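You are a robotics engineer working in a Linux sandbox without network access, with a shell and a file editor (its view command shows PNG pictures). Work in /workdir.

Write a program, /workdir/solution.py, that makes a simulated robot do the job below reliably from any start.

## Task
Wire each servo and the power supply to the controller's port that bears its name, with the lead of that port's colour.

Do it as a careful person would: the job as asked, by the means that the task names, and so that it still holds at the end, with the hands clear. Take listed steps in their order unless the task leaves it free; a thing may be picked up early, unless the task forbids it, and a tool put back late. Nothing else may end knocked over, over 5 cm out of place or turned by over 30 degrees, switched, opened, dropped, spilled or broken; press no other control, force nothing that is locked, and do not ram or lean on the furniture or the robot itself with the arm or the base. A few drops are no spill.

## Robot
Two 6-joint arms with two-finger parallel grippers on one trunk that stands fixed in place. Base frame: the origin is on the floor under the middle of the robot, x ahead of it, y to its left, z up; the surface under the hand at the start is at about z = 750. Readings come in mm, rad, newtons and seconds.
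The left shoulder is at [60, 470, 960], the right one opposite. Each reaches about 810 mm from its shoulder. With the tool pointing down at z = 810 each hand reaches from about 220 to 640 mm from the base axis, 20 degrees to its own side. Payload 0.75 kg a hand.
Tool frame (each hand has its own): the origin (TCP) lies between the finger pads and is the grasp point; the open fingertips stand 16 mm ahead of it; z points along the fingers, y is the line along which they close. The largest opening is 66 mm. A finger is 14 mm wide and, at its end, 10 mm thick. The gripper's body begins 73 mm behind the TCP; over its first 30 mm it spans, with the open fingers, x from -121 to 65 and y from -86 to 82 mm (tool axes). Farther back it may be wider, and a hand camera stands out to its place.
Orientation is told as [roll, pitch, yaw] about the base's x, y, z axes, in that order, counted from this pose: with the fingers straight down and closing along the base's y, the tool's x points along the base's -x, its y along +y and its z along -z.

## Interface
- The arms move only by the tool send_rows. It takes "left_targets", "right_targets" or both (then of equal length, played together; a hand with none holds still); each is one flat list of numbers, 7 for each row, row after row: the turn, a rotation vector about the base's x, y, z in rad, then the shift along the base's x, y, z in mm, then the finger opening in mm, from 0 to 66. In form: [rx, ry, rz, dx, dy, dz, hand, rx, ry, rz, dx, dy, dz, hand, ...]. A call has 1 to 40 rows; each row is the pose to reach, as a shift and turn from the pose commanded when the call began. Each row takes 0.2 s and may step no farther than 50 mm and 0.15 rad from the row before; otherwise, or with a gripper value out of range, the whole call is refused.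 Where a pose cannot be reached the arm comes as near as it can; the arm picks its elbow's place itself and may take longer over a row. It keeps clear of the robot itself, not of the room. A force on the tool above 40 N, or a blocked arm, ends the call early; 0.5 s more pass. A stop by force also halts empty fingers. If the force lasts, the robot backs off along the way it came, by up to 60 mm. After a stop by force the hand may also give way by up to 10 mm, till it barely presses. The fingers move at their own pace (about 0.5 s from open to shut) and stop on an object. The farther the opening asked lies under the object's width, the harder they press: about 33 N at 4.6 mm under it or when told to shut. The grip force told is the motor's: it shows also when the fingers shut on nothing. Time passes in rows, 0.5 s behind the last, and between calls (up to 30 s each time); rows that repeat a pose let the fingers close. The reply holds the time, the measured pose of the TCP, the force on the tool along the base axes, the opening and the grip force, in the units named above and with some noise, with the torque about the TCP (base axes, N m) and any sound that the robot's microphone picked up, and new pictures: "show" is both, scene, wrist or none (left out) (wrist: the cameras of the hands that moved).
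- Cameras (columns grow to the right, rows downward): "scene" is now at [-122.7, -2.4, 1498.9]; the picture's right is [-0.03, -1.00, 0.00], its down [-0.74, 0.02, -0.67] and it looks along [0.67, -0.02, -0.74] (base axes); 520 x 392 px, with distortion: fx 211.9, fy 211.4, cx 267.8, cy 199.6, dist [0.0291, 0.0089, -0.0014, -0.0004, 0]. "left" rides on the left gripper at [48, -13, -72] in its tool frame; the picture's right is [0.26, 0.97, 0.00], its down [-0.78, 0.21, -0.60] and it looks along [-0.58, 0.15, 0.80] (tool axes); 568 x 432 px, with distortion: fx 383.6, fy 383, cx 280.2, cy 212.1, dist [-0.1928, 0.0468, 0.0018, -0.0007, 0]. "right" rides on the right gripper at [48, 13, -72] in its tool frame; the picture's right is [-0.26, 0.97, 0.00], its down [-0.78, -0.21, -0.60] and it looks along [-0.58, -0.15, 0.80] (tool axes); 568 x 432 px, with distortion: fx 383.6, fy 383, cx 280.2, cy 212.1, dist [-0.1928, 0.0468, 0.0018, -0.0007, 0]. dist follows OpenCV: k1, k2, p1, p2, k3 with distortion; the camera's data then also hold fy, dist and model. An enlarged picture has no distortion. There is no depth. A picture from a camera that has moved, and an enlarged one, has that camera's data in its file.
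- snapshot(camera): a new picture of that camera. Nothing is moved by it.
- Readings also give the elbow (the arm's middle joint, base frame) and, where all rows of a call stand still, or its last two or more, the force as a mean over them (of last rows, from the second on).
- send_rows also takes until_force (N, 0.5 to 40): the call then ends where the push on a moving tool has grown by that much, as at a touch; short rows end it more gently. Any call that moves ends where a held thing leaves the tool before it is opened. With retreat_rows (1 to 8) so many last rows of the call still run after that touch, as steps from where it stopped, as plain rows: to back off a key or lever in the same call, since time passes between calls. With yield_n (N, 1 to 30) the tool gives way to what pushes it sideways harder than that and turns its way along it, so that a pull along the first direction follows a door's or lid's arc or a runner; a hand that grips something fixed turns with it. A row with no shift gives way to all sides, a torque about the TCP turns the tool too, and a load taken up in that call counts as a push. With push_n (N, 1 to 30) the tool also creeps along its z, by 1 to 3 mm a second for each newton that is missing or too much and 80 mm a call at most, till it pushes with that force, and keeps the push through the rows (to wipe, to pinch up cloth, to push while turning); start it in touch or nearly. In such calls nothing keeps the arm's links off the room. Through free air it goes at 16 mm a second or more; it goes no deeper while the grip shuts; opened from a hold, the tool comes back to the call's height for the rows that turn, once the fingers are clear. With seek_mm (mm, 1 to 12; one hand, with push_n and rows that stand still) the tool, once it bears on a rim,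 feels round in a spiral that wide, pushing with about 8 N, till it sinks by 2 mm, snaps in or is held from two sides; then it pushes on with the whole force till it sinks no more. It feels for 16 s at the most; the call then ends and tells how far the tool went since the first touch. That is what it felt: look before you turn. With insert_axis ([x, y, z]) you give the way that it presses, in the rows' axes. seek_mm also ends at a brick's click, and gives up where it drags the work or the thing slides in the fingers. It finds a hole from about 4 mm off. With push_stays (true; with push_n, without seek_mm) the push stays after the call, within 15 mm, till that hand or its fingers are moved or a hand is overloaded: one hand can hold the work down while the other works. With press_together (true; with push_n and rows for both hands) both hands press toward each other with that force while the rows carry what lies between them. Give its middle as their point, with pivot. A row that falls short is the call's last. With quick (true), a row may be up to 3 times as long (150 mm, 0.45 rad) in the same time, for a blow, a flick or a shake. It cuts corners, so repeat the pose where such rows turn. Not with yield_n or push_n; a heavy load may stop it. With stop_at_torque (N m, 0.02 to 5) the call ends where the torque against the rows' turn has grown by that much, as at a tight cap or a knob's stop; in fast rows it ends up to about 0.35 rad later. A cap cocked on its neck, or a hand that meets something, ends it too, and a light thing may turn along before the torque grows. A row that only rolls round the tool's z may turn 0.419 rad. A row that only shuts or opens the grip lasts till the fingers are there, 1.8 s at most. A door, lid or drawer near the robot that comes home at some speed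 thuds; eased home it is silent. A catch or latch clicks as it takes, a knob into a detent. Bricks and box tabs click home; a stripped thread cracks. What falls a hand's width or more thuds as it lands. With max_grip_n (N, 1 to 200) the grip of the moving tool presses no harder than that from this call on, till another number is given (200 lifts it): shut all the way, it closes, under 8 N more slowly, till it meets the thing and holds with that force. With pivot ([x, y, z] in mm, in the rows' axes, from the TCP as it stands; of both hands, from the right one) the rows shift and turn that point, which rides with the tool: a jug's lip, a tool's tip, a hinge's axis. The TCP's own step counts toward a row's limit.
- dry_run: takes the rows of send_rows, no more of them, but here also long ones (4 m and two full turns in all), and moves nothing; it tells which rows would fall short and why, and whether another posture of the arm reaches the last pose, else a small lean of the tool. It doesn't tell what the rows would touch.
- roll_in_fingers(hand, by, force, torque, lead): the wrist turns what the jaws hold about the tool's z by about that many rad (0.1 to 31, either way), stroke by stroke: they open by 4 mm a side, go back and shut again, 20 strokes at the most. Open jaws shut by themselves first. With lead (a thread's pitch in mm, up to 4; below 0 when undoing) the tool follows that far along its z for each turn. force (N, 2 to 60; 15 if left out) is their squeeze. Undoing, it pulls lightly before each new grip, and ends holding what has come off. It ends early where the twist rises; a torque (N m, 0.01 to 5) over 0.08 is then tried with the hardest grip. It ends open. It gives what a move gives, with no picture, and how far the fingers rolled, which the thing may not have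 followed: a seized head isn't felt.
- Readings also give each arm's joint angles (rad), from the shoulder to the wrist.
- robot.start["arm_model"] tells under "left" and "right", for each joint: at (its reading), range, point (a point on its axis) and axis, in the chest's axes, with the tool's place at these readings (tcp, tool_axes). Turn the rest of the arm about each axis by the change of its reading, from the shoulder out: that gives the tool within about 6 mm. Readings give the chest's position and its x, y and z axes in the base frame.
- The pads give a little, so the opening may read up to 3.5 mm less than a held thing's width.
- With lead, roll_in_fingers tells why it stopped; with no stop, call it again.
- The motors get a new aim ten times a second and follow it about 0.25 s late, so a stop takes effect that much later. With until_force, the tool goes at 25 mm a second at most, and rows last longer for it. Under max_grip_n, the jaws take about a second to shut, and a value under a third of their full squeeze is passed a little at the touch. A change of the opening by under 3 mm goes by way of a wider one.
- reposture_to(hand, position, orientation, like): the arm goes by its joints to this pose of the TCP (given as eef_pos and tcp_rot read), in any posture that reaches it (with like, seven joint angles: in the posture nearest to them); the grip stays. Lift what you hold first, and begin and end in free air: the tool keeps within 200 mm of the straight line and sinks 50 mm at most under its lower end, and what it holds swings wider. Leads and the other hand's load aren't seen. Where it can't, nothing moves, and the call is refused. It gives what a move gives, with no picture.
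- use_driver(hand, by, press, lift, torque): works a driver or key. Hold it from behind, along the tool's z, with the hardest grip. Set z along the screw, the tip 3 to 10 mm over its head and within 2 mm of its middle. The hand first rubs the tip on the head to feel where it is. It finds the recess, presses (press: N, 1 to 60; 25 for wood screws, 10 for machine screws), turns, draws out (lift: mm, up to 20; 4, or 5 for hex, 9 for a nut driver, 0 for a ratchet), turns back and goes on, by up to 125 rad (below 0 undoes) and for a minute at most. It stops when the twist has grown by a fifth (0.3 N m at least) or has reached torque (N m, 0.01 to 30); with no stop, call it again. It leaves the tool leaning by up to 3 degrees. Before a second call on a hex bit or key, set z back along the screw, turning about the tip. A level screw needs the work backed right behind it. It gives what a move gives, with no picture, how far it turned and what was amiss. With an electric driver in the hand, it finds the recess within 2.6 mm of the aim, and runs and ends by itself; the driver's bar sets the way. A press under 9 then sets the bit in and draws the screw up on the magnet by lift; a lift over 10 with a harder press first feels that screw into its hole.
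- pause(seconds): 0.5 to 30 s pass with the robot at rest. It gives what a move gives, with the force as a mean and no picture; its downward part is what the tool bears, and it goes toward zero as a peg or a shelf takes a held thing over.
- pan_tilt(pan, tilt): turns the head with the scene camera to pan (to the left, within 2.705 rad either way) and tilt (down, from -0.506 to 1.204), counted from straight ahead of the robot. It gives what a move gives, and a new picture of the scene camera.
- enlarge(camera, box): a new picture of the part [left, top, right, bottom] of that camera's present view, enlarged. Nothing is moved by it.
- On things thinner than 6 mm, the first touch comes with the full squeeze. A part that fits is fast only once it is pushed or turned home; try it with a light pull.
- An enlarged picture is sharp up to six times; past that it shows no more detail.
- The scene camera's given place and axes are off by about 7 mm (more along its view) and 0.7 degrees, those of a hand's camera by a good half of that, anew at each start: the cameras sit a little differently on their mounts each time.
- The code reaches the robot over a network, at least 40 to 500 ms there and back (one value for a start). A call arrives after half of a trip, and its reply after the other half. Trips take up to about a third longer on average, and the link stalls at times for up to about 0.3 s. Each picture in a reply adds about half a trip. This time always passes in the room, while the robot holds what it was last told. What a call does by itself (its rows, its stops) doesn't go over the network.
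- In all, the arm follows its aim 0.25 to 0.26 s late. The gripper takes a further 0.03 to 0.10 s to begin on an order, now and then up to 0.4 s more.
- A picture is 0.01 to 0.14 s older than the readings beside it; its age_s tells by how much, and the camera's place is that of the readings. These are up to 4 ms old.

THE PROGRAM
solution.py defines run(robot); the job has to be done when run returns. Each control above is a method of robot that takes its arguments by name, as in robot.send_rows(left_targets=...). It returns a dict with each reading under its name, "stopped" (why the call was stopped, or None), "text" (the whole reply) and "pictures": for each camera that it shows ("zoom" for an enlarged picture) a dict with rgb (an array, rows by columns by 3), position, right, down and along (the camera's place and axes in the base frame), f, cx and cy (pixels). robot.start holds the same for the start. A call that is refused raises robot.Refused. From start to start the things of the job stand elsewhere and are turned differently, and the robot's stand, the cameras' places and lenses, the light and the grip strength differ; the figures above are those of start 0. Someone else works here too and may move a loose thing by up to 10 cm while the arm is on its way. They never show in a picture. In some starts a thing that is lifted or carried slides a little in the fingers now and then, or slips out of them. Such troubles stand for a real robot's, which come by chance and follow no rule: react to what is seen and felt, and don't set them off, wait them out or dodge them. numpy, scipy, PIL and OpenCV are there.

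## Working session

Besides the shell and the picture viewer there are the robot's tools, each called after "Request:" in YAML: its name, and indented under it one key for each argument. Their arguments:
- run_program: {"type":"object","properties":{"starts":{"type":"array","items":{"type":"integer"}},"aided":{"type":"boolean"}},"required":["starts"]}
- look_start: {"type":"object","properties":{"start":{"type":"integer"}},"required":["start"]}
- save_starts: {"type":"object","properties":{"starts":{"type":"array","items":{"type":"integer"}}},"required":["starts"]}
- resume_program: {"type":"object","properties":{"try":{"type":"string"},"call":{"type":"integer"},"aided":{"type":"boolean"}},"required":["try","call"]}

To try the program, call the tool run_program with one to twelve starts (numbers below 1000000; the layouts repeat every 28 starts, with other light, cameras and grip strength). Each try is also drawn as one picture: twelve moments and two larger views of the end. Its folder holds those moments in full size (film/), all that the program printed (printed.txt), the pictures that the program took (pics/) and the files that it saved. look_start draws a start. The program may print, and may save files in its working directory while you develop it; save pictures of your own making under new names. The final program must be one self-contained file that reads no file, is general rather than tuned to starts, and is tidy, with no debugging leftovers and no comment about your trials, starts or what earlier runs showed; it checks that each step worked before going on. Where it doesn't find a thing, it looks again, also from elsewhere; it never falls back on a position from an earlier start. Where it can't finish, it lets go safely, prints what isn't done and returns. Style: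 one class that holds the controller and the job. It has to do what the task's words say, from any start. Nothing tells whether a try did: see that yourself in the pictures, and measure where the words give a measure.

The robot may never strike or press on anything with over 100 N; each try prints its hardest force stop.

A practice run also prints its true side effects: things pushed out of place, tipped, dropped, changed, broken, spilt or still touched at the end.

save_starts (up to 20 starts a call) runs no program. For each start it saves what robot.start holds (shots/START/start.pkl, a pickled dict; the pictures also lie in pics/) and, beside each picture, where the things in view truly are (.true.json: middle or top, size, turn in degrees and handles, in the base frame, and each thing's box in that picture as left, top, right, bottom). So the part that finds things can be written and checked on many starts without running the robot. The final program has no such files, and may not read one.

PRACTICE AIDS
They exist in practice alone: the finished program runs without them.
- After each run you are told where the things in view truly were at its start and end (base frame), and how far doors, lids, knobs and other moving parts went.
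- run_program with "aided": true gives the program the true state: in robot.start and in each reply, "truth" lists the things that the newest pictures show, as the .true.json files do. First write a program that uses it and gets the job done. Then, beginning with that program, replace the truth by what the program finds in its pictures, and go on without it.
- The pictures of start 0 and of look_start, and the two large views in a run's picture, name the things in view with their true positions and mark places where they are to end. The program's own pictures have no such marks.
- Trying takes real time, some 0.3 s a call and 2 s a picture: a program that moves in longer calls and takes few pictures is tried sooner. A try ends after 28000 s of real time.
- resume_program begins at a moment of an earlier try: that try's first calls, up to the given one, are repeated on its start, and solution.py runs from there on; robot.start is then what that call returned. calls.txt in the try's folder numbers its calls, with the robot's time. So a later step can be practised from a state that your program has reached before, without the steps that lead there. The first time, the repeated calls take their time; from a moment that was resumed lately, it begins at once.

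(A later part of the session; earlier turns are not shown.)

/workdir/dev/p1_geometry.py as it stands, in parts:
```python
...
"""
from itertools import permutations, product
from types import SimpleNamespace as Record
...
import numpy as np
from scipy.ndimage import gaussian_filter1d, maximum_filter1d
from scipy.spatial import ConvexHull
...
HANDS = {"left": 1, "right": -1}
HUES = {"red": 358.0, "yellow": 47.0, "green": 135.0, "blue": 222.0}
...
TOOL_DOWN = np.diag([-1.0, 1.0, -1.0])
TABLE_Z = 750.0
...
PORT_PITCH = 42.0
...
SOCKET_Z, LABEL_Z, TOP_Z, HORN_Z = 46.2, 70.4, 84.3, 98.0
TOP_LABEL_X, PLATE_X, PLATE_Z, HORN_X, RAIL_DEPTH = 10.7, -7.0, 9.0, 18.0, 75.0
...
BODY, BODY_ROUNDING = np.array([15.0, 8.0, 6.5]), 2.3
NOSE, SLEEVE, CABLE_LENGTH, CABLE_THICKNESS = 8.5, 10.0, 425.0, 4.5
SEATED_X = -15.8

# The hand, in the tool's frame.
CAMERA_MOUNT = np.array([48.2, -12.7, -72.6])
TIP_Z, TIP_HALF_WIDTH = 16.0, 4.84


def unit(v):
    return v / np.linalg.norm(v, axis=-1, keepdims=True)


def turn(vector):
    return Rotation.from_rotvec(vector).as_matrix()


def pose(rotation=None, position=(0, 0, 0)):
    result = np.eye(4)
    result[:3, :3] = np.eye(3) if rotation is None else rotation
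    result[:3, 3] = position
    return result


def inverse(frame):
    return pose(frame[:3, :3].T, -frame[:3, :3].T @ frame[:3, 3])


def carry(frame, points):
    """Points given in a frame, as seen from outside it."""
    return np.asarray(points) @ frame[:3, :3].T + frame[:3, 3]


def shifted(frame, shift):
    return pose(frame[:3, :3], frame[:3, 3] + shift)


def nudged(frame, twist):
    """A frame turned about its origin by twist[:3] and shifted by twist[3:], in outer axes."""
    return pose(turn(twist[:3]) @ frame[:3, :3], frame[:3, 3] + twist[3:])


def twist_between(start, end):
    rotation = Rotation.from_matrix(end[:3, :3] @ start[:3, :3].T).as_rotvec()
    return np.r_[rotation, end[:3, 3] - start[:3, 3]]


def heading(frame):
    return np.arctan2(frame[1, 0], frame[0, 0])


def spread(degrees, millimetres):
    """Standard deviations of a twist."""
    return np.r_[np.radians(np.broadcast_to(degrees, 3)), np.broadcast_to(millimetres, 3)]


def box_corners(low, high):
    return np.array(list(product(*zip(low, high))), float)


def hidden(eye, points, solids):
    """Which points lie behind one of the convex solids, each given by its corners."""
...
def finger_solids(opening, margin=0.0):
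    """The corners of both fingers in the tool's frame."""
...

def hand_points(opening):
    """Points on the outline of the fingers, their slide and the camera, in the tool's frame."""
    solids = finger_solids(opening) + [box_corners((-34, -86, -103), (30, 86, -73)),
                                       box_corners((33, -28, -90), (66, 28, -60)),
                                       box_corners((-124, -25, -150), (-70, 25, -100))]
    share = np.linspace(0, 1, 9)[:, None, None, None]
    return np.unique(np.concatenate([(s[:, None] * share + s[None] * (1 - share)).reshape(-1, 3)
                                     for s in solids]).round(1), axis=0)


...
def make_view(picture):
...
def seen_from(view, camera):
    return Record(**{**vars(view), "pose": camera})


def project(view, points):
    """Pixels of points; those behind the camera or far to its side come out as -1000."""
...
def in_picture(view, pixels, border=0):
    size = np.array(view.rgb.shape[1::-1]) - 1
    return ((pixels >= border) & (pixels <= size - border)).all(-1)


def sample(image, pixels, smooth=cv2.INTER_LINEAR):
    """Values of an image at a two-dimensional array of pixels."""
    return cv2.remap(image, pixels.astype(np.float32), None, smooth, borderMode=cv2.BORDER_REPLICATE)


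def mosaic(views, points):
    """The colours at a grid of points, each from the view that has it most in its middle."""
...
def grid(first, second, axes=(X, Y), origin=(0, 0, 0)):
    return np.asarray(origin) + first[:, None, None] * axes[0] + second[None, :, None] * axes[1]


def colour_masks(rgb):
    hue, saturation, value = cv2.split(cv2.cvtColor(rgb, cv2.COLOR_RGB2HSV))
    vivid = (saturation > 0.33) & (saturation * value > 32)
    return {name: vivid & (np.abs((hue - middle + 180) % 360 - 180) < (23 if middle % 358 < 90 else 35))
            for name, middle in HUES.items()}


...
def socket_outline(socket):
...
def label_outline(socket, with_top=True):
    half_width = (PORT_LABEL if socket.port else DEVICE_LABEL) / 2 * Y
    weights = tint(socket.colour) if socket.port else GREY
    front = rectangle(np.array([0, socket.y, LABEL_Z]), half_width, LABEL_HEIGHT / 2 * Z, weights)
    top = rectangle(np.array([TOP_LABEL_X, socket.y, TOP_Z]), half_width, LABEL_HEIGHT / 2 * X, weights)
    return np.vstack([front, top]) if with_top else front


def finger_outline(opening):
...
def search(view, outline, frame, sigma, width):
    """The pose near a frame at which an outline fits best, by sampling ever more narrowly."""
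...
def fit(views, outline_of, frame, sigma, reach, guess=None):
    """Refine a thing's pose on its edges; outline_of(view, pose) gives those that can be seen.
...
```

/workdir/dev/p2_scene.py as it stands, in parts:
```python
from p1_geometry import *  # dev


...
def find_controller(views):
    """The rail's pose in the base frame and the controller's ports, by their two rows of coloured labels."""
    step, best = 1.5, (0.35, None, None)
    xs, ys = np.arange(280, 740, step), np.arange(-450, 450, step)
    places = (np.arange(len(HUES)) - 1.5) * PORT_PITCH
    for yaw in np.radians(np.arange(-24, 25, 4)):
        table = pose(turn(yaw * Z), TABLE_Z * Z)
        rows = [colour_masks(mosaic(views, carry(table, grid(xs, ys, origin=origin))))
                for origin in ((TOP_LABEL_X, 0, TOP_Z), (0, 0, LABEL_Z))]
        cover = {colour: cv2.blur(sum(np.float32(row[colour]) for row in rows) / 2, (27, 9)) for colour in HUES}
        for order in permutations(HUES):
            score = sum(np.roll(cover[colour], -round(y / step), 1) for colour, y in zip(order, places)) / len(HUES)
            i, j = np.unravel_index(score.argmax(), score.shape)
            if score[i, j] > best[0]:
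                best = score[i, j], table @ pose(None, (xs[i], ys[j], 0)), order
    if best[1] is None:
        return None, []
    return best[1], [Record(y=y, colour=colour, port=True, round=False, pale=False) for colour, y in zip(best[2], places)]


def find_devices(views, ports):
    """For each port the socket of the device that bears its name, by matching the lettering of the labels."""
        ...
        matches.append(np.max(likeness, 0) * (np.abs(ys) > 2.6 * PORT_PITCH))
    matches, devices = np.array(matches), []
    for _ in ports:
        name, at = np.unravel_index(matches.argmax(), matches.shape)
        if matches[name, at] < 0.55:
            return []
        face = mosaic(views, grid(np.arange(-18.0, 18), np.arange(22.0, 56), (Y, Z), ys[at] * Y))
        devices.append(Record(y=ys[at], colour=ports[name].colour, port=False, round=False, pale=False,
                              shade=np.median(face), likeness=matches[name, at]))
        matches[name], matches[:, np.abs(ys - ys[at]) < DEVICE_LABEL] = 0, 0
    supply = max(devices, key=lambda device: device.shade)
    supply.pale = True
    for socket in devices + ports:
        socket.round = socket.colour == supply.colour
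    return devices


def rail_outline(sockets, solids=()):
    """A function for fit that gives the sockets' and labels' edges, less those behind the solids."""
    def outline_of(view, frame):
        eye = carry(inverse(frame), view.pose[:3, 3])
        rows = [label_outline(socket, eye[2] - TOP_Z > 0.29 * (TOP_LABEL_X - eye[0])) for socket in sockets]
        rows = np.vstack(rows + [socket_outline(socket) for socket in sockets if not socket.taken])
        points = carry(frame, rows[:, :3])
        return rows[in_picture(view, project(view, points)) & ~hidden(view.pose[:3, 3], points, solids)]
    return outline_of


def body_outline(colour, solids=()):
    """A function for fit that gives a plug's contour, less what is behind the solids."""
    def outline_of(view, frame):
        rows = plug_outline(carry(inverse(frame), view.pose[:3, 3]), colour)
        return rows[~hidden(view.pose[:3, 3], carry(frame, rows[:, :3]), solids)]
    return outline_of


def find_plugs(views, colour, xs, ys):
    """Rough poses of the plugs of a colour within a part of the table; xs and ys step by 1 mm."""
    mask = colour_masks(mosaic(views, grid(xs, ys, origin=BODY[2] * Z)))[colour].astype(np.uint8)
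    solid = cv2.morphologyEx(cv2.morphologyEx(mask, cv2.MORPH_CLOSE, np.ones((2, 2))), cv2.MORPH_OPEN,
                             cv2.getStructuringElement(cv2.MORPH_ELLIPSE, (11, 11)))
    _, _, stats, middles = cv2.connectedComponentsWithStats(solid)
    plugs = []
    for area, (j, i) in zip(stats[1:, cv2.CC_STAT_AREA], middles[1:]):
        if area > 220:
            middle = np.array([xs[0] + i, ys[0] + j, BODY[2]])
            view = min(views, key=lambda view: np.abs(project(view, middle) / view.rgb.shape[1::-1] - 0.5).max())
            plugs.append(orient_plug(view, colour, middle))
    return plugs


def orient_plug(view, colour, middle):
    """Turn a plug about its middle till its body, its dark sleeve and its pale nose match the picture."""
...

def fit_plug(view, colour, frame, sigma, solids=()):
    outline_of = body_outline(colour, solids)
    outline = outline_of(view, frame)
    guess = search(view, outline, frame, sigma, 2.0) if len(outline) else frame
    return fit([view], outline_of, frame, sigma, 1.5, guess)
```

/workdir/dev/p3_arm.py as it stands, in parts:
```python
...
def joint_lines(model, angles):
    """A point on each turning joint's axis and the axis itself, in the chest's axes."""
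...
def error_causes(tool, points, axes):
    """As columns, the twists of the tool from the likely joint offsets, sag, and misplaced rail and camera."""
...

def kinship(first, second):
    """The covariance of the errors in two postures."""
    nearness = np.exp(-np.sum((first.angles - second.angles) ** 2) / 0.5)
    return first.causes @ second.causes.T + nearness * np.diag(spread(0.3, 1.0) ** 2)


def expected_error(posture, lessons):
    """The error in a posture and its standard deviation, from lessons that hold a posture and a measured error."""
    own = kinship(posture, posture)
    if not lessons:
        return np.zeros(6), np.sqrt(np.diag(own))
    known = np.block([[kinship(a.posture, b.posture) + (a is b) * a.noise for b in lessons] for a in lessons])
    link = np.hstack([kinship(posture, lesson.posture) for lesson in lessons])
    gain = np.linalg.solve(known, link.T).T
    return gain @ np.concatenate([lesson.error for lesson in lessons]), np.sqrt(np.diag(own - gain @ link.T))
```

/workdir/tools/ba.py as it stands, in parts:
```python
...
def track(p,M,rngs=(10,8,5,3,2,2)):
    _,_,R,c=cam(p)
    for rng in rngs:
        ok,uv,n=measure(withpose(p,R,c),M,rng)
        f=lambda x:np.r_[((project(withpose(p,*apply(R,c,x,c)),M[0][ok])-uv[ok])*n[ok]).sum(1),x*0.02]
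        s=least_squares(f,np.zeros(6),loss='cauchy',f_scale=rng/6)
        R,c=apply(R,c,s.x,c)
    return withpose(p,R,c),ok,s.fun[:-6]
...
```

View /workdir/view/m.png

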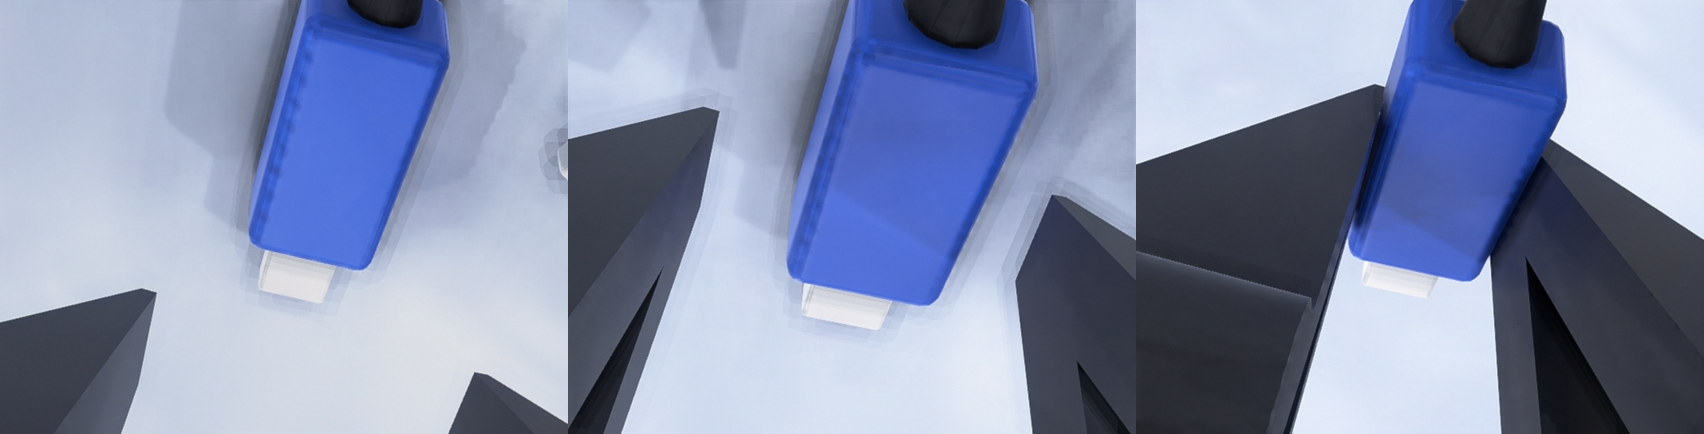

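```bash
cd /workdir && sed -i 's/^SEATED_X = .*/SEATED_X = -16.5/' dev/p1_geometry.py && python3 - <<'E'
s=open('dev/p3_arm.py').read()
i=s.index('def kinship')
s=s[:i]+'''def kinship(first, second):
    """The covariance of the errors in two lists of postures."""
    apart = np.array([a.angles for a in first])[:, None] - np.array([b.angles for b in second])
    return (np.vstack([a.causes for a in first]) @ np.vstack([b.causes for b in second]).T
            + np.kron(np.exp(-2 * (apart ** 2).sum(-1)), np.diag(spread(0.3, 1.0) ** 2)))


def expected_error(posture, lessons):
    """The error in a posture and its standard deviation; lessons are postures with a measured error."""
    own = kinship([posture], [posture])
    if not lessons:
        return np.zeros(6), np.sqrt(np.diag(own))
    link = kinship(lessons, [posture])
    gain = np.linalg.solve(kinship(lessons, lessons) + block_diag(*(lesson.noise for lesson in lessons)), link).T
    return gain @ np.concatenate([lesson.error for lesson in lessons]), np.sqrt(np.diag(own - gain @ link))


def strain(shoulder, side, tool):
    """0 for a tool pose in the base frame that an arm reaches with ease, over 1 for one that it should not try."""
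    span = tool[:3, 3] - WRIST_LENGTH * tool[:3, 2] - shoulder
    stretch, bearing = np.linalg.norm(span), np.arctan2(span[1], span[0])
    slope = np.arcsin(span[2] / stretch) - np.arccos(min(1.0, stretch / ARM_LENGTH))
    forearm = np.array([np.cos(slope) * np.cos(bearing), np.cos(slope) * np.sin(bearing), np.sin(slope)])
    bend = np.arccos(forearm @ tool[:3, 2])
    roll = np.arctan2(-tool[0, 1], tool[1, 1]) - bearing
    return max(0.0, (stretch - 545) / 42, (0.65 - bend) / 0.3, (bend - 1.85) / 0.2, (abs(roll) - 2.55) / 0.3)


def gripping(pitch, lean=0.0, skew=0.0, along=2.0):
    """The tool's pose in a plug's frame. The angles are in degrees; with pitch the fingers point toward the nose."""
    rotation = Rotation.from_euler("ZXY", (skew, lean, -pitch), degrees=True).as_matrix() @ TOOL_DOWN
    return pose(rotation, np.array([along, 0, -3.0]) - TIP_Z * rotation[:, 2])


def off_table(tool, opening):
    """A tool pose, raised if need be to keep the fingertips just off the table."""
    lowest = carry(tool, np.vstack(finger_solids(opening)))[:, 2].min()
    return shifted(tool, max(0.0, 1.2 - lowest) * Z)


def drawn_back(tool, distance):
    return shifted(tool, -distance * tool[:3, 2])


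def socket_pose(socket, short=0.0):
    """The pose of a plug that is so far short of being home."""
    return pose(None, (SEATED_X - short, socket.y, SOCKET_Z))


def obstacles(sockets):
    """The low and high corners of the rail's plate, what stands on it, and the plugs that are home."""
    ends = [socket.y for socket in sockets]
    boxes = [((PLATE_X, min(ends) - 65, 0), (RAIL_DEPTH, max(ends) + 65, PLATE_Z))]
    for socket in sockets:
        half = 52 if socket.pale else 29
        boxes.append(((0, socket.y - half, 0), (RAIL_DEPTH, socket.y + half, TOP_Z)))
        if not (socket.port or socket.pale):
            boxes.append(((HORN_X, socket.y - 16, 0), (RAIL_DEPTH, socket.y + 16, HORN_Z)))
        if socket.taken:
            boxes.append(((-55, socket.y - BODY[1], SOCKET_Z - 8), (0, socket.y + BODY[1], SOCKET_Z + BODY[2])))
    return np.array(boxes).transpose(1, 0, 2)


def clearance(tool, opening, boxes):
    """How far the hand stays from the boxes."""
    points = carry(tool, hand_points(opening))
    points = points[(points[:, 2] < HORN_Z + 20) & (points[:, 0] > -75), None]
    return np.linalg.norm(points - np.clip(points, *boxes), axis=-1).min(initial=20.0)
'''
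open('dev/p3_arm.py','w').write(s)
s=open('dev/p1_geometry.py').read()
s=s.replace('from itertools import','from functools import cache\nfrom itertools import').replace('from scipy.ndimage','from scipy.linalg import block_diag\nfrom scipy.ndimage')
s=s.replace('def hand_points','@cache\ndef hand_points')
s=s.replace('''# The hand, in the tool's frame.
''','''# The arm, and the hand in the tool's frame.
ARM_LENGTH, WRIST_LENGTH = 606.0, 199.8
''')
open('dev/p1_geometry.py','w').write(s)
s=open('dev/p2_scene.py').read()
s=s.replace('port=True, round=False, pale=False) for colour, y in zip(best[2], places)]','port=True, round=False, pale=False, taken=False)\n                     for colour, y in zip(best[2], places)]')
s=s.replace('shade=np.median(face), likeness=matches[name, at]','taken=False, shade=np.median(face)')
i=s.index('def rail_outline'); j=s.index('def body_outline')
s=s[:i]+'''def rail_outline(sockets, solids=(), origin=(0, 0, 0)):
    """A function for fit that gives the edges of sockets and labels that the solids leave in sight."""
    def outline_of(view, frame):
        eye = carry(inverse(frame), view.pose[:3, 3]) + origin
        rows = [label_outline(socket, eye[2] - TOP_Z > 0.29 * (TOP_LABEL_X - eye[0])) for socket in sockets]
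        rows = np.vstack(rows + [socket_outline(socket) for socket in sockets if not socket.taken])
        rows[:, :3] -= origin
        points = carry(frame, rows[:, :3])
        return rows[in_picture(view, project(view, points)) & ~hidden(view.pose[:3, 3], points, solids)]
    return outline_of


'''+s[j:]
i=s.index('def fit_plug')
s=s[:i]+'''def track(view, outline_of, frame, sigma, reach):
    """Search for a thing near a frame, then fit its pose."""
    outline = outline_of(view, frame)
    guess = search(view, outline, frame, sigma, 1.4 * reach) if (outline[:, 12] == 0).sum() > 20 else frame
    return fit([view], outline_of, frame, sigma, reach, guess)
'''
open('dev/p2_scene.py','w').write(s)
E
cat > dev/p4_job.py <<'E'
from p3_arm import *  # dev
from devlog import log, show, Recorder  # dev


class Trouble(Exception):
    """A step did not work."""


class Wiring:
    """Controls the robot and does the job."""

    def __init__(self, robot):
        self.robot, self.reply = robot, robot.start
        self.rail, self.head, self.sockets = np.eye(4), np.eye(4), []
        self.scene, self.loose, self.clutter = make_view(robot.start["pictures"]["scene"]), [], {}
        self.failures = []
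        self.arms = {}
        for hand, side in HANDS.items():
            model = robot.start["arm_model"][hand]
            camera = inverse(self.reading(hand)) @ make_view(robot.start["pictures"][hand]).pose
            self.arms[hand] = Record(model=model, shoulder=np.add(model["point"][1], self.reply["chest position"]),
                                     mount=pose(camera[:3, :3], CAMERA_MOUNT * (1, side, 1)),
                                     lessons=[], opening=66.0, held=None)

    # Where the hands are.

    def reading(self, hand):
        rotation = Rotation.from_euler("xyz", self.reply[hand + "_tcp_rot"]).as_matrix() @ TOOL_DOWN
        return inverse(self.rail) @ pose(rotation, self.reply[hand + "_eef_pos"])

    def posture(self, hand):
        chest = inverse(self.rail) @ pose(np.transpose(self.reply["chest axes"]), self.reply["chest position"])
        angles = np.array(self.reply[hand + "_joint angles"])
        points, axes = joint_lines(self.arms[hand].model, angles)
        return Record(angles=angles, causes=error_causes(self.reading(hand), carry(chest, points), axes @ chest[:3, :3].T))

    def tool(self, hand):
        return nudged(self.reading(hand), expected_error(self.posture(hand), self.arms[hand].lessons)[0])

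    def width(self, hand):
        return self.reply[hand + "_grip_width"]

    def strain(self, hand, *tools):
        return max(strain(self.arms[hand].shoulder, HANDS[hand], self.rail @ tool) for tool in tools)

    # Moving.

    def send(self, hand, rows, **options):
        """Send twists, in the rail's axes, as rows."""
        arm = self.arms[hand]
        rows = np.c_[np.array(rows) @ np.kron(np.eye(2), self.rail[:3, :3].T), np.full(len(rows), arm.opening)]
        self.reply = self.robot.send_rows(**{hand + "_targets": rows.ravel().tolist()}, **options)
        if self.reply["stopped"]: log("   stopped:", self.reply["stopped"], self.reply[hand + "_wrist_force"])  # dev
        if arm.held and self.width(hand) < arm.held.width - 5:
            arm.held = None
            raise Trouble("the plug slipped out of the fingers")

    def shift(self, hand, twist, **options):
        distance = np.linalg.norm(twist[3:])
        count = int(max(np.linalg.norm(twist[:3]) / 0.09, distance / 28, np.sqrt(distance) / 1.2)) + 1
        share = np.arange(1, count + 1)[:, None] / count
        self.send(hand, share ** 2 * (3 - 2 * share) * twist, **options)

    def go(self, hand, target, within=8.0, **options):
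        """Go straight to a pose, then make up for what the soft joints fall short."""
        self.shift(hand, twist_between(self.tool(hand), target), **options)
        made_up = np.zeros(6)
        for attempt in range(9):
            miss = twist_between(self.tool(hand), target)
            made_up += miss
            if np.abs(miss / spread(within, within)).max() < 1 or np.abs(made_up / spread(12, 14 + 3 * within)).max() > 1:
                break
            self.shift(hand, miss, **options)
        miss = twist_between(self.tool(hand), target)
        log("   go", hand, target[:3, 3], "n", attempt, "miss", miss * [57, 57, 57, 1, 1, 1], "F", self.reply[hand + "_wrist_force"])  # dev
        if np.abs(miss / spread(within + 4, within + 4)).max() > 1:
            raise Trouble("the hand did not get where it was sent")

    def grip(self, hand, opening):
        self.arms[hand].opening = opening
        self.send(hand, np.zeros((3, 6)))

    def park(self, hand):
        """Raise a hand and take it out of the head's sight."""
        tool, arm = self.tool(hand), self.arms[hand]
        if tool[2, 3] < SAFE_Z - 15 and self.sockets:
            self.shift(hand, np.r_[0, 0, 0, -20, 0, SAFE_Z - tool[2, 3]])
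        rest = inverse(self.rail) @ pose(TOOL_DOWN, (300, 460 * HANDS[hand], TABLE_Z + 260))
        self.shift(hand, twist_between(self.reading(hand), rest))

    # Looking with the head.

    def zoom(self, low, high):
        """An enlarged view from the head of a box in the rail's frame."""
        to_rail = inverse(self.rail) @ self.head
        pixels = project(seen_from(self.scene, to_rail @ self.scene.pose), box_corners(low, high))
        size = np.array(self.scene.rgb.shape[1::-1])
        half = size * min(0.5, (np.ptp(pixels, axis=0) / size).max() / 2)
        middle = np.clip((pixels.min(0) + pixels.max(0)) / 2, half, size - half)
        box = np.r_[middle - half, middle + half].round().astype(int).tolist()
        view = make_view(self.robot.enlarge(camera="scene", box=box)["pictures"]["zoom"])
        return seen_from(view, to_rail @ view.pose)

    def find_rail(self):
        for pan in (0.0, 0.35, -0.35):
            self.reply = self.robot.pan_tilt(pan=pan, tilt=0.92)
            self.scene, self.rail = make_view(self.reply["pictures"]["scene"]), np.eye(4)
            rail, ports = find_controller([self.zoom((350, 600 * pan - 300, TABLE_Z), (650, 600 * pan + 300, TABLE_Z + TOP_Z))])
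            if rail is None:
                continue
            self.rail = rail
            views = [self.zoom((-20, y - 150, 0), (40, y + 150, TOP_Z)) for y in (0, -260, 260)]
            found = fit(views[:1], rail_outline(ports), np.eye(4), spread((0.7, 0.7, 3), 8), 3.5)
            devices = find_devices([seen_from(view, inverse(found.pose) @ view.pose) for view in views], ports)
            log("rail", rail[:3, 3], found.pose[:3, 3], found.count, found.share, [(d.colour, round(d.y, 1), d.pale) for d in devices])  # dev
            if found.share > 0.6 and devices:
                seen = rail @ fit(views, rail_outline(ports + devices), found.pose, spread(0.5, 3), 1.5).pose
                self.rail = pose(turn(heading(seen) * Z), (*seen[:2, 3], TABLE_Z))
                self.head, self.sockets = self.rail @ inverse(seen), ports + devices
                return
        raise Trouble("the controller and the named devices were not found")

    def survey(self):
        """See which sockets are taken, where the loose plugs lie and what lies around them."""
        views = [self.zoom((-250, y - 170, 0), (15, y + 170, 55)) for y in (-250, 20, 290)]
        for socket in self.sockets:
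            view = best_view(views, socket_pose(socket)[:3, 3])
            socket.taken = is_home(view, socket)
        self.loose = []
        for colour in HUES:
            plugs = [plug for plug in find_plugs(views, colour, TABLE_XS, TABLE_YS) if self.may_lie_at(plug)]
            wanted = sum(socket.colour == colour and not socket.taken for socket in self.sockets)
            for plug in sorted(plugs, key=lambda plug: -plug.score)[:wanted]:
                found = track(plug.view, body_outline(colour), plug.pose, spread((3, 3, 6), (3, 3, 1)), 1.5)
                if found.share > 0.5:
                    plug.pose = pose(turn(heading(found.pose) * Z), found.pose[:3, 3])
                self.loose.append(plug)
                log("  plug", colour, plug.pose[:3, 3], round(np.degrees(heading(plug.pose))), round(plug.score, 2), round(found.share, 2))  # dev
        self.clutter = colour_masks(mosaic(views, grid(TABLE_XS, TABLE_YS, origin=3 * Z)))
        show("survey", Record(rgb=mosaic(views, grid(TABLE_XS[::-1], TABLE_YS[::-1], origin=3 * Z))))  # dev

    def may_lie_at(self, plug):
        """Whether a patch of colour is neither on a device's front nor a plug that is home."""
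        x, y = plug.pose[:2, 3]
        homes = [project(plug.view, socket_pose(socket)[:3, 3]) for socket in self.sockets
                 if socket.taken and socket.colour == plug.colour]
        near = plug.view.focal[0] * 14 / np.linalg.norm(plug.view.pose[:3, 3] - plug.pose[:3, 3])
        return (all(np.linalg.norm(home - project(plug.view, plug.pose[:3, 3])) > near for home in homes)
                and not (x > 25 and abs(y) < 2.4 * PORT_PITCH))

    # Looking with the hands.

    def look(self, hand):
        self.reply = self.robot.pause(seconds=0.5)
        view = make_view(self.robot.snapshot(camera=hand)["pictures"][hand])
        view.tool, view.opening = self.tool(hand), self.width(hand)
        view.pose = view.tool @ self.arms[hand].mount
        view.fingers = [carry(view.tool, solid) for solid in finger_solids(view.opening + 1, 0.8)]
        return view

    def learn(self, hand, view, sockets, solids=()):
        """Measure the hand's true pose against the labels and sockets in a view."""
        arm, posture, tcp = self.arms[hand], self.posture(hand), view.tool[:3, 3]
        sigma = np.maximum(1.3 * expected_error(posture, arm.lessons)[1], spread(0.5, 1.5))
        outline_of = rail_outline(sockets, [*view.fingers, *solids], tcp)
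        found = track(view, outline_of, pose(None, tcp), sigma, 2.5)
        true = inverse(found.pose @ pose(None, -tcp)) @ view.tool
        good = found.count > 15 and found.share > 0.6 and np.abs(twist_between(view.tool, true) / sigma).max() < 4
        log("  learn", hand, found.count, round(found.share, 2), twist_between(view.tool, true) * [57, 57, 57, 1, 1, 1], "sd", sigma * [57, 57, 57, 1, 1, 1], good)  # dev
        show("learn", view, carry(found.pose, outline_of(view, found.pose)[:, :3]))  # dev
        if good:
            noise = 4 * np.linalg.inv(found.information + np.diag(spread(20, 50) ** -2.0)) + np.diag(spread(0.1, 0.25) ** 2)
            arm.lessons.append(Record(**vars(posture), error=twist_between(self.reading(hand), true), noise=noise))
        return good

    def calibrate(self, hand):
        """Find where the hand's camera sits from the fingers' outline, and the arm's error from the rail."""
        arm = self.arms[hand]
        stands = [pose(TOOL_DOWN, (-95, HANDS[hand] * y, SAFE_Z - 20)) for y in np.arange(60, 400, 20)]
        stands = [stand for stand in stands if self.strain(hand, stand) < 0.3]
        for stand in stands[::3]:
            self.go(hand, stand)
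            views = []
            for opening in (36, 66):
                self.grip(hand, opening)
                views.append(seen_from(self.look(hand), arm.mount))
            guess = search(views[1], finger_outline(views[1].opening), np.eye(4), spread(0.3, 4), 2.0)
            found = fit(views, lambda view, _: finger_outline(view.opening), np.eye(4), spread(0.3, 4), 1.5, guess)
            log("fingers", hand, (inverse(found.pose) @ arm.mount)[:3, 3], found.count, found.share)  # dev
            show("fingers", views[0], carry(found.pose, finger_outline(views[0].opening)[:, :3]))  # dev
            if found.share > 0.6:
                arm.mount = inverse(found.pose) @ arm.mount
                if self.sight(hand, stand[1, 3], 15):
                    return
        raise Trouble(f"the {hand} hand's camera could not be calibrated")

    def sight(self, hand, y, pitch):
        """Look at the rail from near where a plug goes in, to learn the arm's error there."""
        arm = self.arms[hand]
        stand = pose(None, (-70, y, CARRY_Z - 10 if arm.lessons else SAFE_Z - 30)) @ gripping(pitch)
        arm.opening = 66
        if self.tool(hand)[2, 3] > SAFE_Z:
            self.go(hand, shifted(stand, (-20, 0, SAFE_Z - stand[2, 3])), 20)
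        self.go(hand, stand)
        return self.learn(hand, self.look(hand), self.sockets)

    def see_plug(self, hand, colour, expected):
        """The pose of the loose plug nearest to where it is expected."""
        view = self.look(hand)
        xs, ys = (np.arange(middle - 45, middle + 45) for middle in expected[:2, 3])
        guesses = [expected] + [plug.pose for plug in find_plugs([view], colour, xs, ys)]
        for guess in guesses:
            found = track(view, body_outline(colour, view.fingers), guess, spread((5, 5, 6), (3, 3, 2.5)), 1.5)
            log("  see", colour, found.pose[:3, 3], np.degrees(Rotation.from_matrix(found.pose[:3, :3]).as_euler("xyz")), found.count, round(found.share, 2))  # dev
            show("see", view, carry(found.pose, body_outline(colour, view.fingers)(view, found.pose)[:, :3]))  # dev
            if found.count > 30 and found.share > 0.6:
                return found.pose
        raise Trouble(f"the {colour} plug is not where it was")

    def see_held(self, hand):
        """Measure how the plug sits in the fingers."""
        held, view = self.arms[hand].held, self.look(hand)
        outline_of = body_outline(held.colour, view.fingers)
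        for sigma in (spread(2.5, 1.5), spread(8, 4)):
            found = track(view, outline_of, view.tool @ held.pose, sigma, 1.5)
            rel = inverse(view.tool) @ found.pose  # dev
            log("  held", rel[:3, 3], np.degrees(Rotation.from_matrix(TOOL_DOWN @ rel[:3, :3]).as_euler("xyz")), found.count, round(found.share, 2), "at", found.pose[:3, 3], "w", view.opening)  # dev
            show("held", view, carry(found.pose, outline_of(view, found.pose)[:, :3]))  # dev
            if found.count > 25 and found.share > 0.65:
                held.pose = inverse(view.tool) @ found.pose
                break
        return view

    # Handling a plug.

    def pick(self, hand, plug, grip):
        arm, place = self.arms[hand], plug.pose
        tool = off_table(place @ grip.pose, grip.opening)
        arm.opening = grip.opening
        hover = drawn_back(tool, 50)
        self.go(hand, shifted(hover, (-15, 0, SAFE_Z - hover[2, 3])), 20)
        for height, within in ((50, 4), (18, 1.5), (6, 1.0)):
            self.go(hand, drawn_back(tool, height), within)
            place = self.see_plug(hand, plug.colour, place)
            tool = off_table(levelled(place) @ grip.pose, grip.opening)
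            if clearance(tool, grip.opening, obstacles(self.sockets)) < 1.5 or self.strain(hand, tool) > 1.2:
                raise Trouble(f"the {plug.colour} plug cannot be gripped where it now lies")
        self.go(hand, tool, 1.2)
        before = inverse(self.tool(hand)) @ place
        self.grip(hand, 0)
        log("  closed", self.width(hand), self.reply[hand + "_grasp_force"], "before", before[:3, 3], np.degrees(Rotation.from_matrix(TOOL_DOWN @ before[:3, :3]).as_euler("xyz")))  # dev
        if self.width(hand) < 9:
            raise Trouble(f"the fingers missed the {plug.colour} plug")
        arm.held = Record(colour=plug.colour, width=self.width(hand), pose=squared(before))
        self.go(hand, drawn_back(tool, 30))
        self.see_held(hand)

    def bring(self, hand, socket):
        arm, tool = self.arms[hand], self.tool(hand)
        self.go(hand, shifted(tool, (min(0, -70 - tool[0, 3]), 0, CARRY_Z - (tool @ arm.held.pose)[2, 3])), 12)
        self.go(hand, pose(None, (-70, socket.y, CARRY_Z)) @ inverse(arm.held.pose), 6)
        self.see_held(hand)

    def insert(self, hand, socket):
        arm = self.arms[hand]
        for seek in (4, 5, 7):
            for short, within in ((28, 2.0), (18, 1.0), (13, 0.8)):
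                self.go(hand, socket_pose(socket, short) @ inverse(arm.held.pose), within)
                view = self.see_held(hand)
                body = box_corners(-BODY - 1, BODY + (NOSE + 1, 1, 1))
                self.learn(hand, view, [other for other in self.sockets if abs(other.y - socket.y) < 3.5 * PORT_PITCH],
                           [carry(view.tool @ arm.held.pose, body)])
            self.go(hand, socket_pose(socket, 9.5) @ inverse(arm.held.pose), 1.0)
            self.send(hand, np.zeros((2, 6)), push_n=15, seek_mm=seek, insert_axis=self.rail[:3, 0].tolist())
            self.see_held(hand)
            short = SEATED_X - (self.tool(hand) @ arm.held.pose)[0, 3]
            log("  pushed; short", short, self.reply[hand + "_wrist_force"])  # dev
            if short < 2.5:
                return
            self.shift(hand, np.r_[0, 0, 0, -22, 0, 0])
        raise Trouble(f"the {socket.colour} plug did not go in")

    def let_go(self, hand):
        arm = self.arms[hand]
        arm.held = None
        self.grip(hand, 28)
        self.shift(hand, twist_between(self.tool(hand), drawn_back(self.tool(hand), 40)))

    def connect(self, plan):
        hand = plan.hand
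        self.sight(hand, plan.socket.y, plan.grip.pitch)
        tool = self.tool(hand)
        self.shift(hand, np.r_[0, 0, 0, -20, 0, SAFE_Z - tool[2, 3]])
        self.pick(hand, plan.plug, plan.grip)
        self.bring(hand, plan.socket)
        self.insert(hand, plan.socket)
        self.let_go(hand)
        self.grip(hand, 50)  # dev
        view = self.look(hand)  # dev
        self.learn(hand, view, self.sockets)  # dev
        view.pose = self.tool(hand) @ self.arms[hand].mount  # dev
        f = track(view, body_outline(plan.socket.colour), socket_pose(plan.socket), spread(1.5, (3, 0.5, 0.5)), 1.5)  # dev
        log("  after", f.pose[:3, 3] - socket_pose(plan.socket)[:3, 3], f.count, f.share)  # dev

    # Planning.

    def choose(self):
        boxes, options = obstacles(self.sockets), []
        for plug in self.loose:
            free = sorted((socket for socket in self.sockets if socket.colour == plug.colour and not socket.taken), key=lambda s: s.y)
            mates = [other for other in self.loose if other.colour == plug.colour and other is not plug]
            socket = free[-1] if mates and mates[0].pose[1, 3] < plug.pose[1, 3] else free[0]
            urgency = -plug.pose[0, 3] / 100 + len(free) - 1
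            if mates:
                urgency += max(0, np.linalg.norm(mates[0].pose[:2, 3] - (-60, socket.y)) - 400) / 200
            for hand, pitch, lean, skew, along in product(HANDS, (14, 18, 22, 26, 30, 34), (0, 6, -6, 12, -12), (0, 12, -12), (2, -2, -6, 5)):
                grip = Record(pose=gripping(pitch, lean, skew, along), pitch=pitch, opening=26 + abs(skew) // 3, ideal=gripping(pitch, 0, 0, along), par=(pitch, lean, skew, along))
                cost = urgency + abs(pitch - 18) / 30 + abs(lean) / 12 + abs(skew) / 8 + abs(along - 2) / 12
                options.append(Record(hand=hand, plug=plug, socket=socket, grip=grip, cost=cost))
        best = None
        for option in sorted(options, key=lambda option: option.cost):
            if best and option.cost >= best.cost:
                break
            tool = off_table(option.plug.pose @ option.grip.pose, option.grip.opening)
            home = socket_pose(option.socket) @ option.grip.ideal
            effort = self.strain(option.hand, tool, home, drawn_back(tool, 50))
            if effort > 1:
                continue
            room = min(clearance(tool, option.grip.opening, boxes), clearance(home, 28, boxes) + 1)
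            if room < 3.5:
                continue
            option.cost += effort + max(0, 8 - room) / 8 + self.crowding(option.plug, tool, option.grip.opening) / 12
            option.cost += sum(np.linalg.norm(place - option.plug.pose[:3, 3]) < 15 for place in self.failures)
            if not best or option.cost < best.cost:
                best = option
        return best

    def crowding(self, plug, tool, opening):
        """The area of other leads where the fingers come down and close."""
        tips = tool[:3, 3] + (TIP_Z - 2) * tool[:3, 2]
        zone = carry(pose(turn(heading(tool @ pose(TOOL_DOWN)) * Z), tips),
                     grid(np.arange(-8, 8.5), np.arange(-opening / 2 - 3, opening / 2 + 3.5)))
        cells = (zone[..., 1::-1] - (TABLE_YS[0], TABLE_XS[0]))
        others = sum(np.float32(mask) for colour, mask in self.clutter.items() if colour != plug.colour)
        return sample(others, cells).sum()

    def run(self):
        for hand in HANDS:
            self.park(hand)
        self.find_rail()
        for hand in HANDS:
            self.calibrate(hand)
            self.park(hand)
        for _ in range(10):
            self.survey()
            if all(socket.taken for socket in self.sockets):
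                break
            plan = self.choose()
            if not plan:
                break
            log("PLAN", plan.hand, plan.plug.colour, plan.plug.pose[:3, 3], "->", plan.socket.y, plan.grip.par, round(plan.cost, 2), "t", self.reply["clock"])  # dev
            try:
                self.connect(plan)
            except Trouble as trouble:
                log("TROUBLE", trouble)  # dev
                self.failures.append(plan.plug.pose[:3, 3])
                self.let_go(plan.hand)
            self.park(plan.hand)
        print("taken:", [(s.colour, s.taken) for s in self.sockets])


def run(robot):
    robot = Recorder(robot)  # dev
    Wiring(robot).run()
E
python3 - <<'E'
s=open('/workdir/dev/p2_scene.py').read()
s=s.replace('''def find_plugs(''','''def best_view(views, point):
    return min(views, key=lambda view: np.abs(project(view, point) / view.rgb.shape[1::-1] - 0.5).max())


def is_home(view, socket):
    """Whether a plug of the socket's colour sits in it."""
    home = pose(None, (SEATED_X, socket.y, SOCKET_Z))
    points = carry(home, grid(np.linspace(-12, 12, 9), np.linspace(-5, 5, 5), origin=BODY[2] * Z))
    if colour_masks(sample(view.rgb, project(view, points)))[socket.colour].mean() < 0.6:
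        return False
    found = fit([view], body_outline(socket.colour), home, spread(1.5, (3, 1, 0.3)), 2.0)
    log("  home", socket.colour, socket.y, found.pose[:3, 3] - home[:3, 3], found.count, round(found.share, 2))  # dev
    return found.share > 0.4 and found.pose[0, 3] > SEATED_X - 2.5


def find_plugs(''')
s=s.replace('''            view = min(views, key=lambda view: np.abs(project(view, middle) / view.rgb.shape[1::-1] - 0.5).max())
            plugs.append(orient_plug(view, colour, middle))''','''            plugs.append(orient_plug(best_view(views, middle), colour, middle))''')
s=s.replace('from p1_geometry import *  # dev','from p1_geometry import *  # dev\nfrom devlog import log, show  # dev')
open('/workdir/dev/p2_scene.py','w').write(s)
s=open('/workdir/dev/p3_arm.py').read()
s=s.replace('''def drawn_back''','''def levelled(plug):
    """A plug's pose, laid level unless it is clearly tilted."""
    return pose(turn(heading(plug) * Z), plug[:3, 3]) if plug[2, 2] > np.cos(np.radians(5)) else plug


def squared(plug):
    """A plug's pose in the tool's frame once the fingers have shut on its sides."""
    nose = unit(plug[:3, 0] * (1, 0, 1))
    return pose(np.c_[nose, Y, np.cross(nose, Y)], plug[:3, 3] * (1, 0, 1))


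def drawn_back''')
open('/workdir/dev/p3_arm.py','w').write(s)
s=open('/workdir/dev/p1_geometry.py').read()
s=s.replace('''TIP_Z, TIP_HALF_WIDTH = 16.0, 4.84
''','''TIP_Z, TIP_HALF_WIDTH = 16.0, 4.84

# The work space.
TABLE_XS, TABLE_YS = np.arange(-260.0, 70), np.arange(-430.0, 470)
CARRY_Z, SAFE_Z = 82.0, 145.0
''')
open('/workdir/dev/p1_geometry.py','w').write(s)
E
cat > dev/devlog.py <<'E'
import numpy as np, cv2, pickle, os, time
np.set_printoptions(precision=1,suppress=True,linewidth=200)
S=dict(n=0,calls=0,t0=time.time())
def log(*a):
    a=[round(float(x),2) if isinstance(x,(float,np.floating)) else x for x in a]
    print('[%d]'%S['calls'],*a,file=open('out.txt','a'))
def show(tag,view,pts=None):
    im=(255*(np.clip(view.rgb[...,::-1],0,255)/255)**.8).astype(np.uint8).copy()
    if pts is not None and len(pts):
        from p1_geometry import project
        for u in project(view,pts): cv2.circle(im,(int(u[0]*16),int(u[1]*16)),9,(255,0,255),-1,cv2.LINE_AA,4)
    name='%03d_%d_%s'%(S['calls'],S['n']%10,tag); S['n']+=1
    cv2.putText(im,name,(3,14),0,.5,(0,200,255),2)
    os.makedirs('dbg',exist_ok=True); cv2.imwrite('dbg/'+name+'.jpg',im)
class Recorder:
    """Logs every call, so that a run can be replayed offline."""
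    def __init__(s,r):
        s._r=r; s.start=r.start; s.Refused=getattr(r,'Refused',Exception); s._f=open('calls.pkl','wb'); pickle.dump(('start',{},r.start),s._f)
    def __getattr__(s,k):
        def f(**kw):
            r=getattr(s._r,k)(**kw); S['calls']+=1
            pickle.dump((k,kw,r),s._f); s._f.flush(); return r
        return f
E
cat > tools/build.py <<'E'
"""build.py [final]: concatenates dev/p*.py into solution.py; 'final' strips the lines marked '# dev'."""
import glob,sys,re
final=len(sys.argv)>1
out=[]
for f in sorted(glob.glob('/workdir/dev/p[0-9]*.py')):
    for line in open(f).read().splitlines():
        if line.endswith('# dev') and (final or re.match(r'from (p\d|devlog)',line)): continue
        out.append(line)
s='\n'.join(out)+'\n'
s=re.sub(r'\n{4,}','\n\n\n',s)
if not final: s=s.replace('\nHANDS =',"\nimport sys; sys.path.insert(0,'/workdir/dev')\nfrom devlog import log, show, Recorder\nHANDS =",1)
open('/workdir/solution.py','w').write(s); compile(s,'s','exec'); print(len(s.splitlines()),'lines')
E
python3 tools/build.py
```

```text
972 lines
```

Request:
run_program:
  starts: [0]

```text
start 0: the program ran to its end; ended at 921 s after 615 calls; force stops 0; side effects: none; picture: runs/010_start0/film.png
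truly, at the start (base frame, mm): green lead middle [318.0, -58.0, 753.0]; green plug middle [324.0, 177.0, 756.0], turned -1.0 degrees; green plug middle [314.0, -292.0, 756.0], turned 179.0 degrees; red lead middle [379.0, -30.0, 753.0]; red plug middle [370.0, 204.0, 756.0], turned 2.0 degrees; red plug middle [387.0, -265.0, 756.0], turned -178.0 degrees; yellow lead middle [265.0, 65.0, 754.0]; yellow plug middle [289.0, 278.0, 756.0], turned -41.0 degrees; yellow plug middle [288.0, -161.0, 756.0], turned 168.0 degrees; blue lead middle [287.0, 61.0, 753.0]; blue plug middle [334.0, 290.0, 756.0], turned -14.0 degrees; blue plug middle [244.0, -169.0, 756.0], turned 170.0 degrees; flat brush middle [620.0, 115.0, 754.0], turned -2.0 degrees; liner brush middle [615.0, 50.0, 753.0], turned 3.0 degrees; fat round brush middle [620.0, -15.0, 754.0], turned -1.0 degrees; small canvas panel middle [633.0, -238.0, 755.0], turned -92.0 degrees
truly, at the end (base frame, mm): green lead middle [300.0, -40.0, 771.0]; green plug middle [408.0, 74.0, 796.0], turned -91.0 degrees; green plug middle [408.0, -165.0, 796.0], turned -90.0 degrees; red lead middle [379.0, -30.0, 753.0]; red plug middle [370.0, 204.0, 756.0], turned 2.0 degrees; red plug middle [387.0, -265.0, 756.0], turned -178.0 degrees; yellow lead middle [303.0, -141.0, 772.0]; yellow plug middle [408.0, -11.0, 796.0], turned -90.0 degrees; yellow plug middle [409.0, -270.0, 796.0], turned -90.0 degrees; blue lead middle [281.0, 32.0, 760.0]; blue plug middle [407.0, 176.0, 795.0], turned -93.0 degrees; blue plug middle [242.0, -192.0, 756.0], turned -177.0 degrees
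taken: [('blue', False), ('yellow', np.True_), ('red', False), ('green', np.True_), ('blue', np.True_), ('red', False), ('yellow', np.True_), ('green', np.True_)]
```

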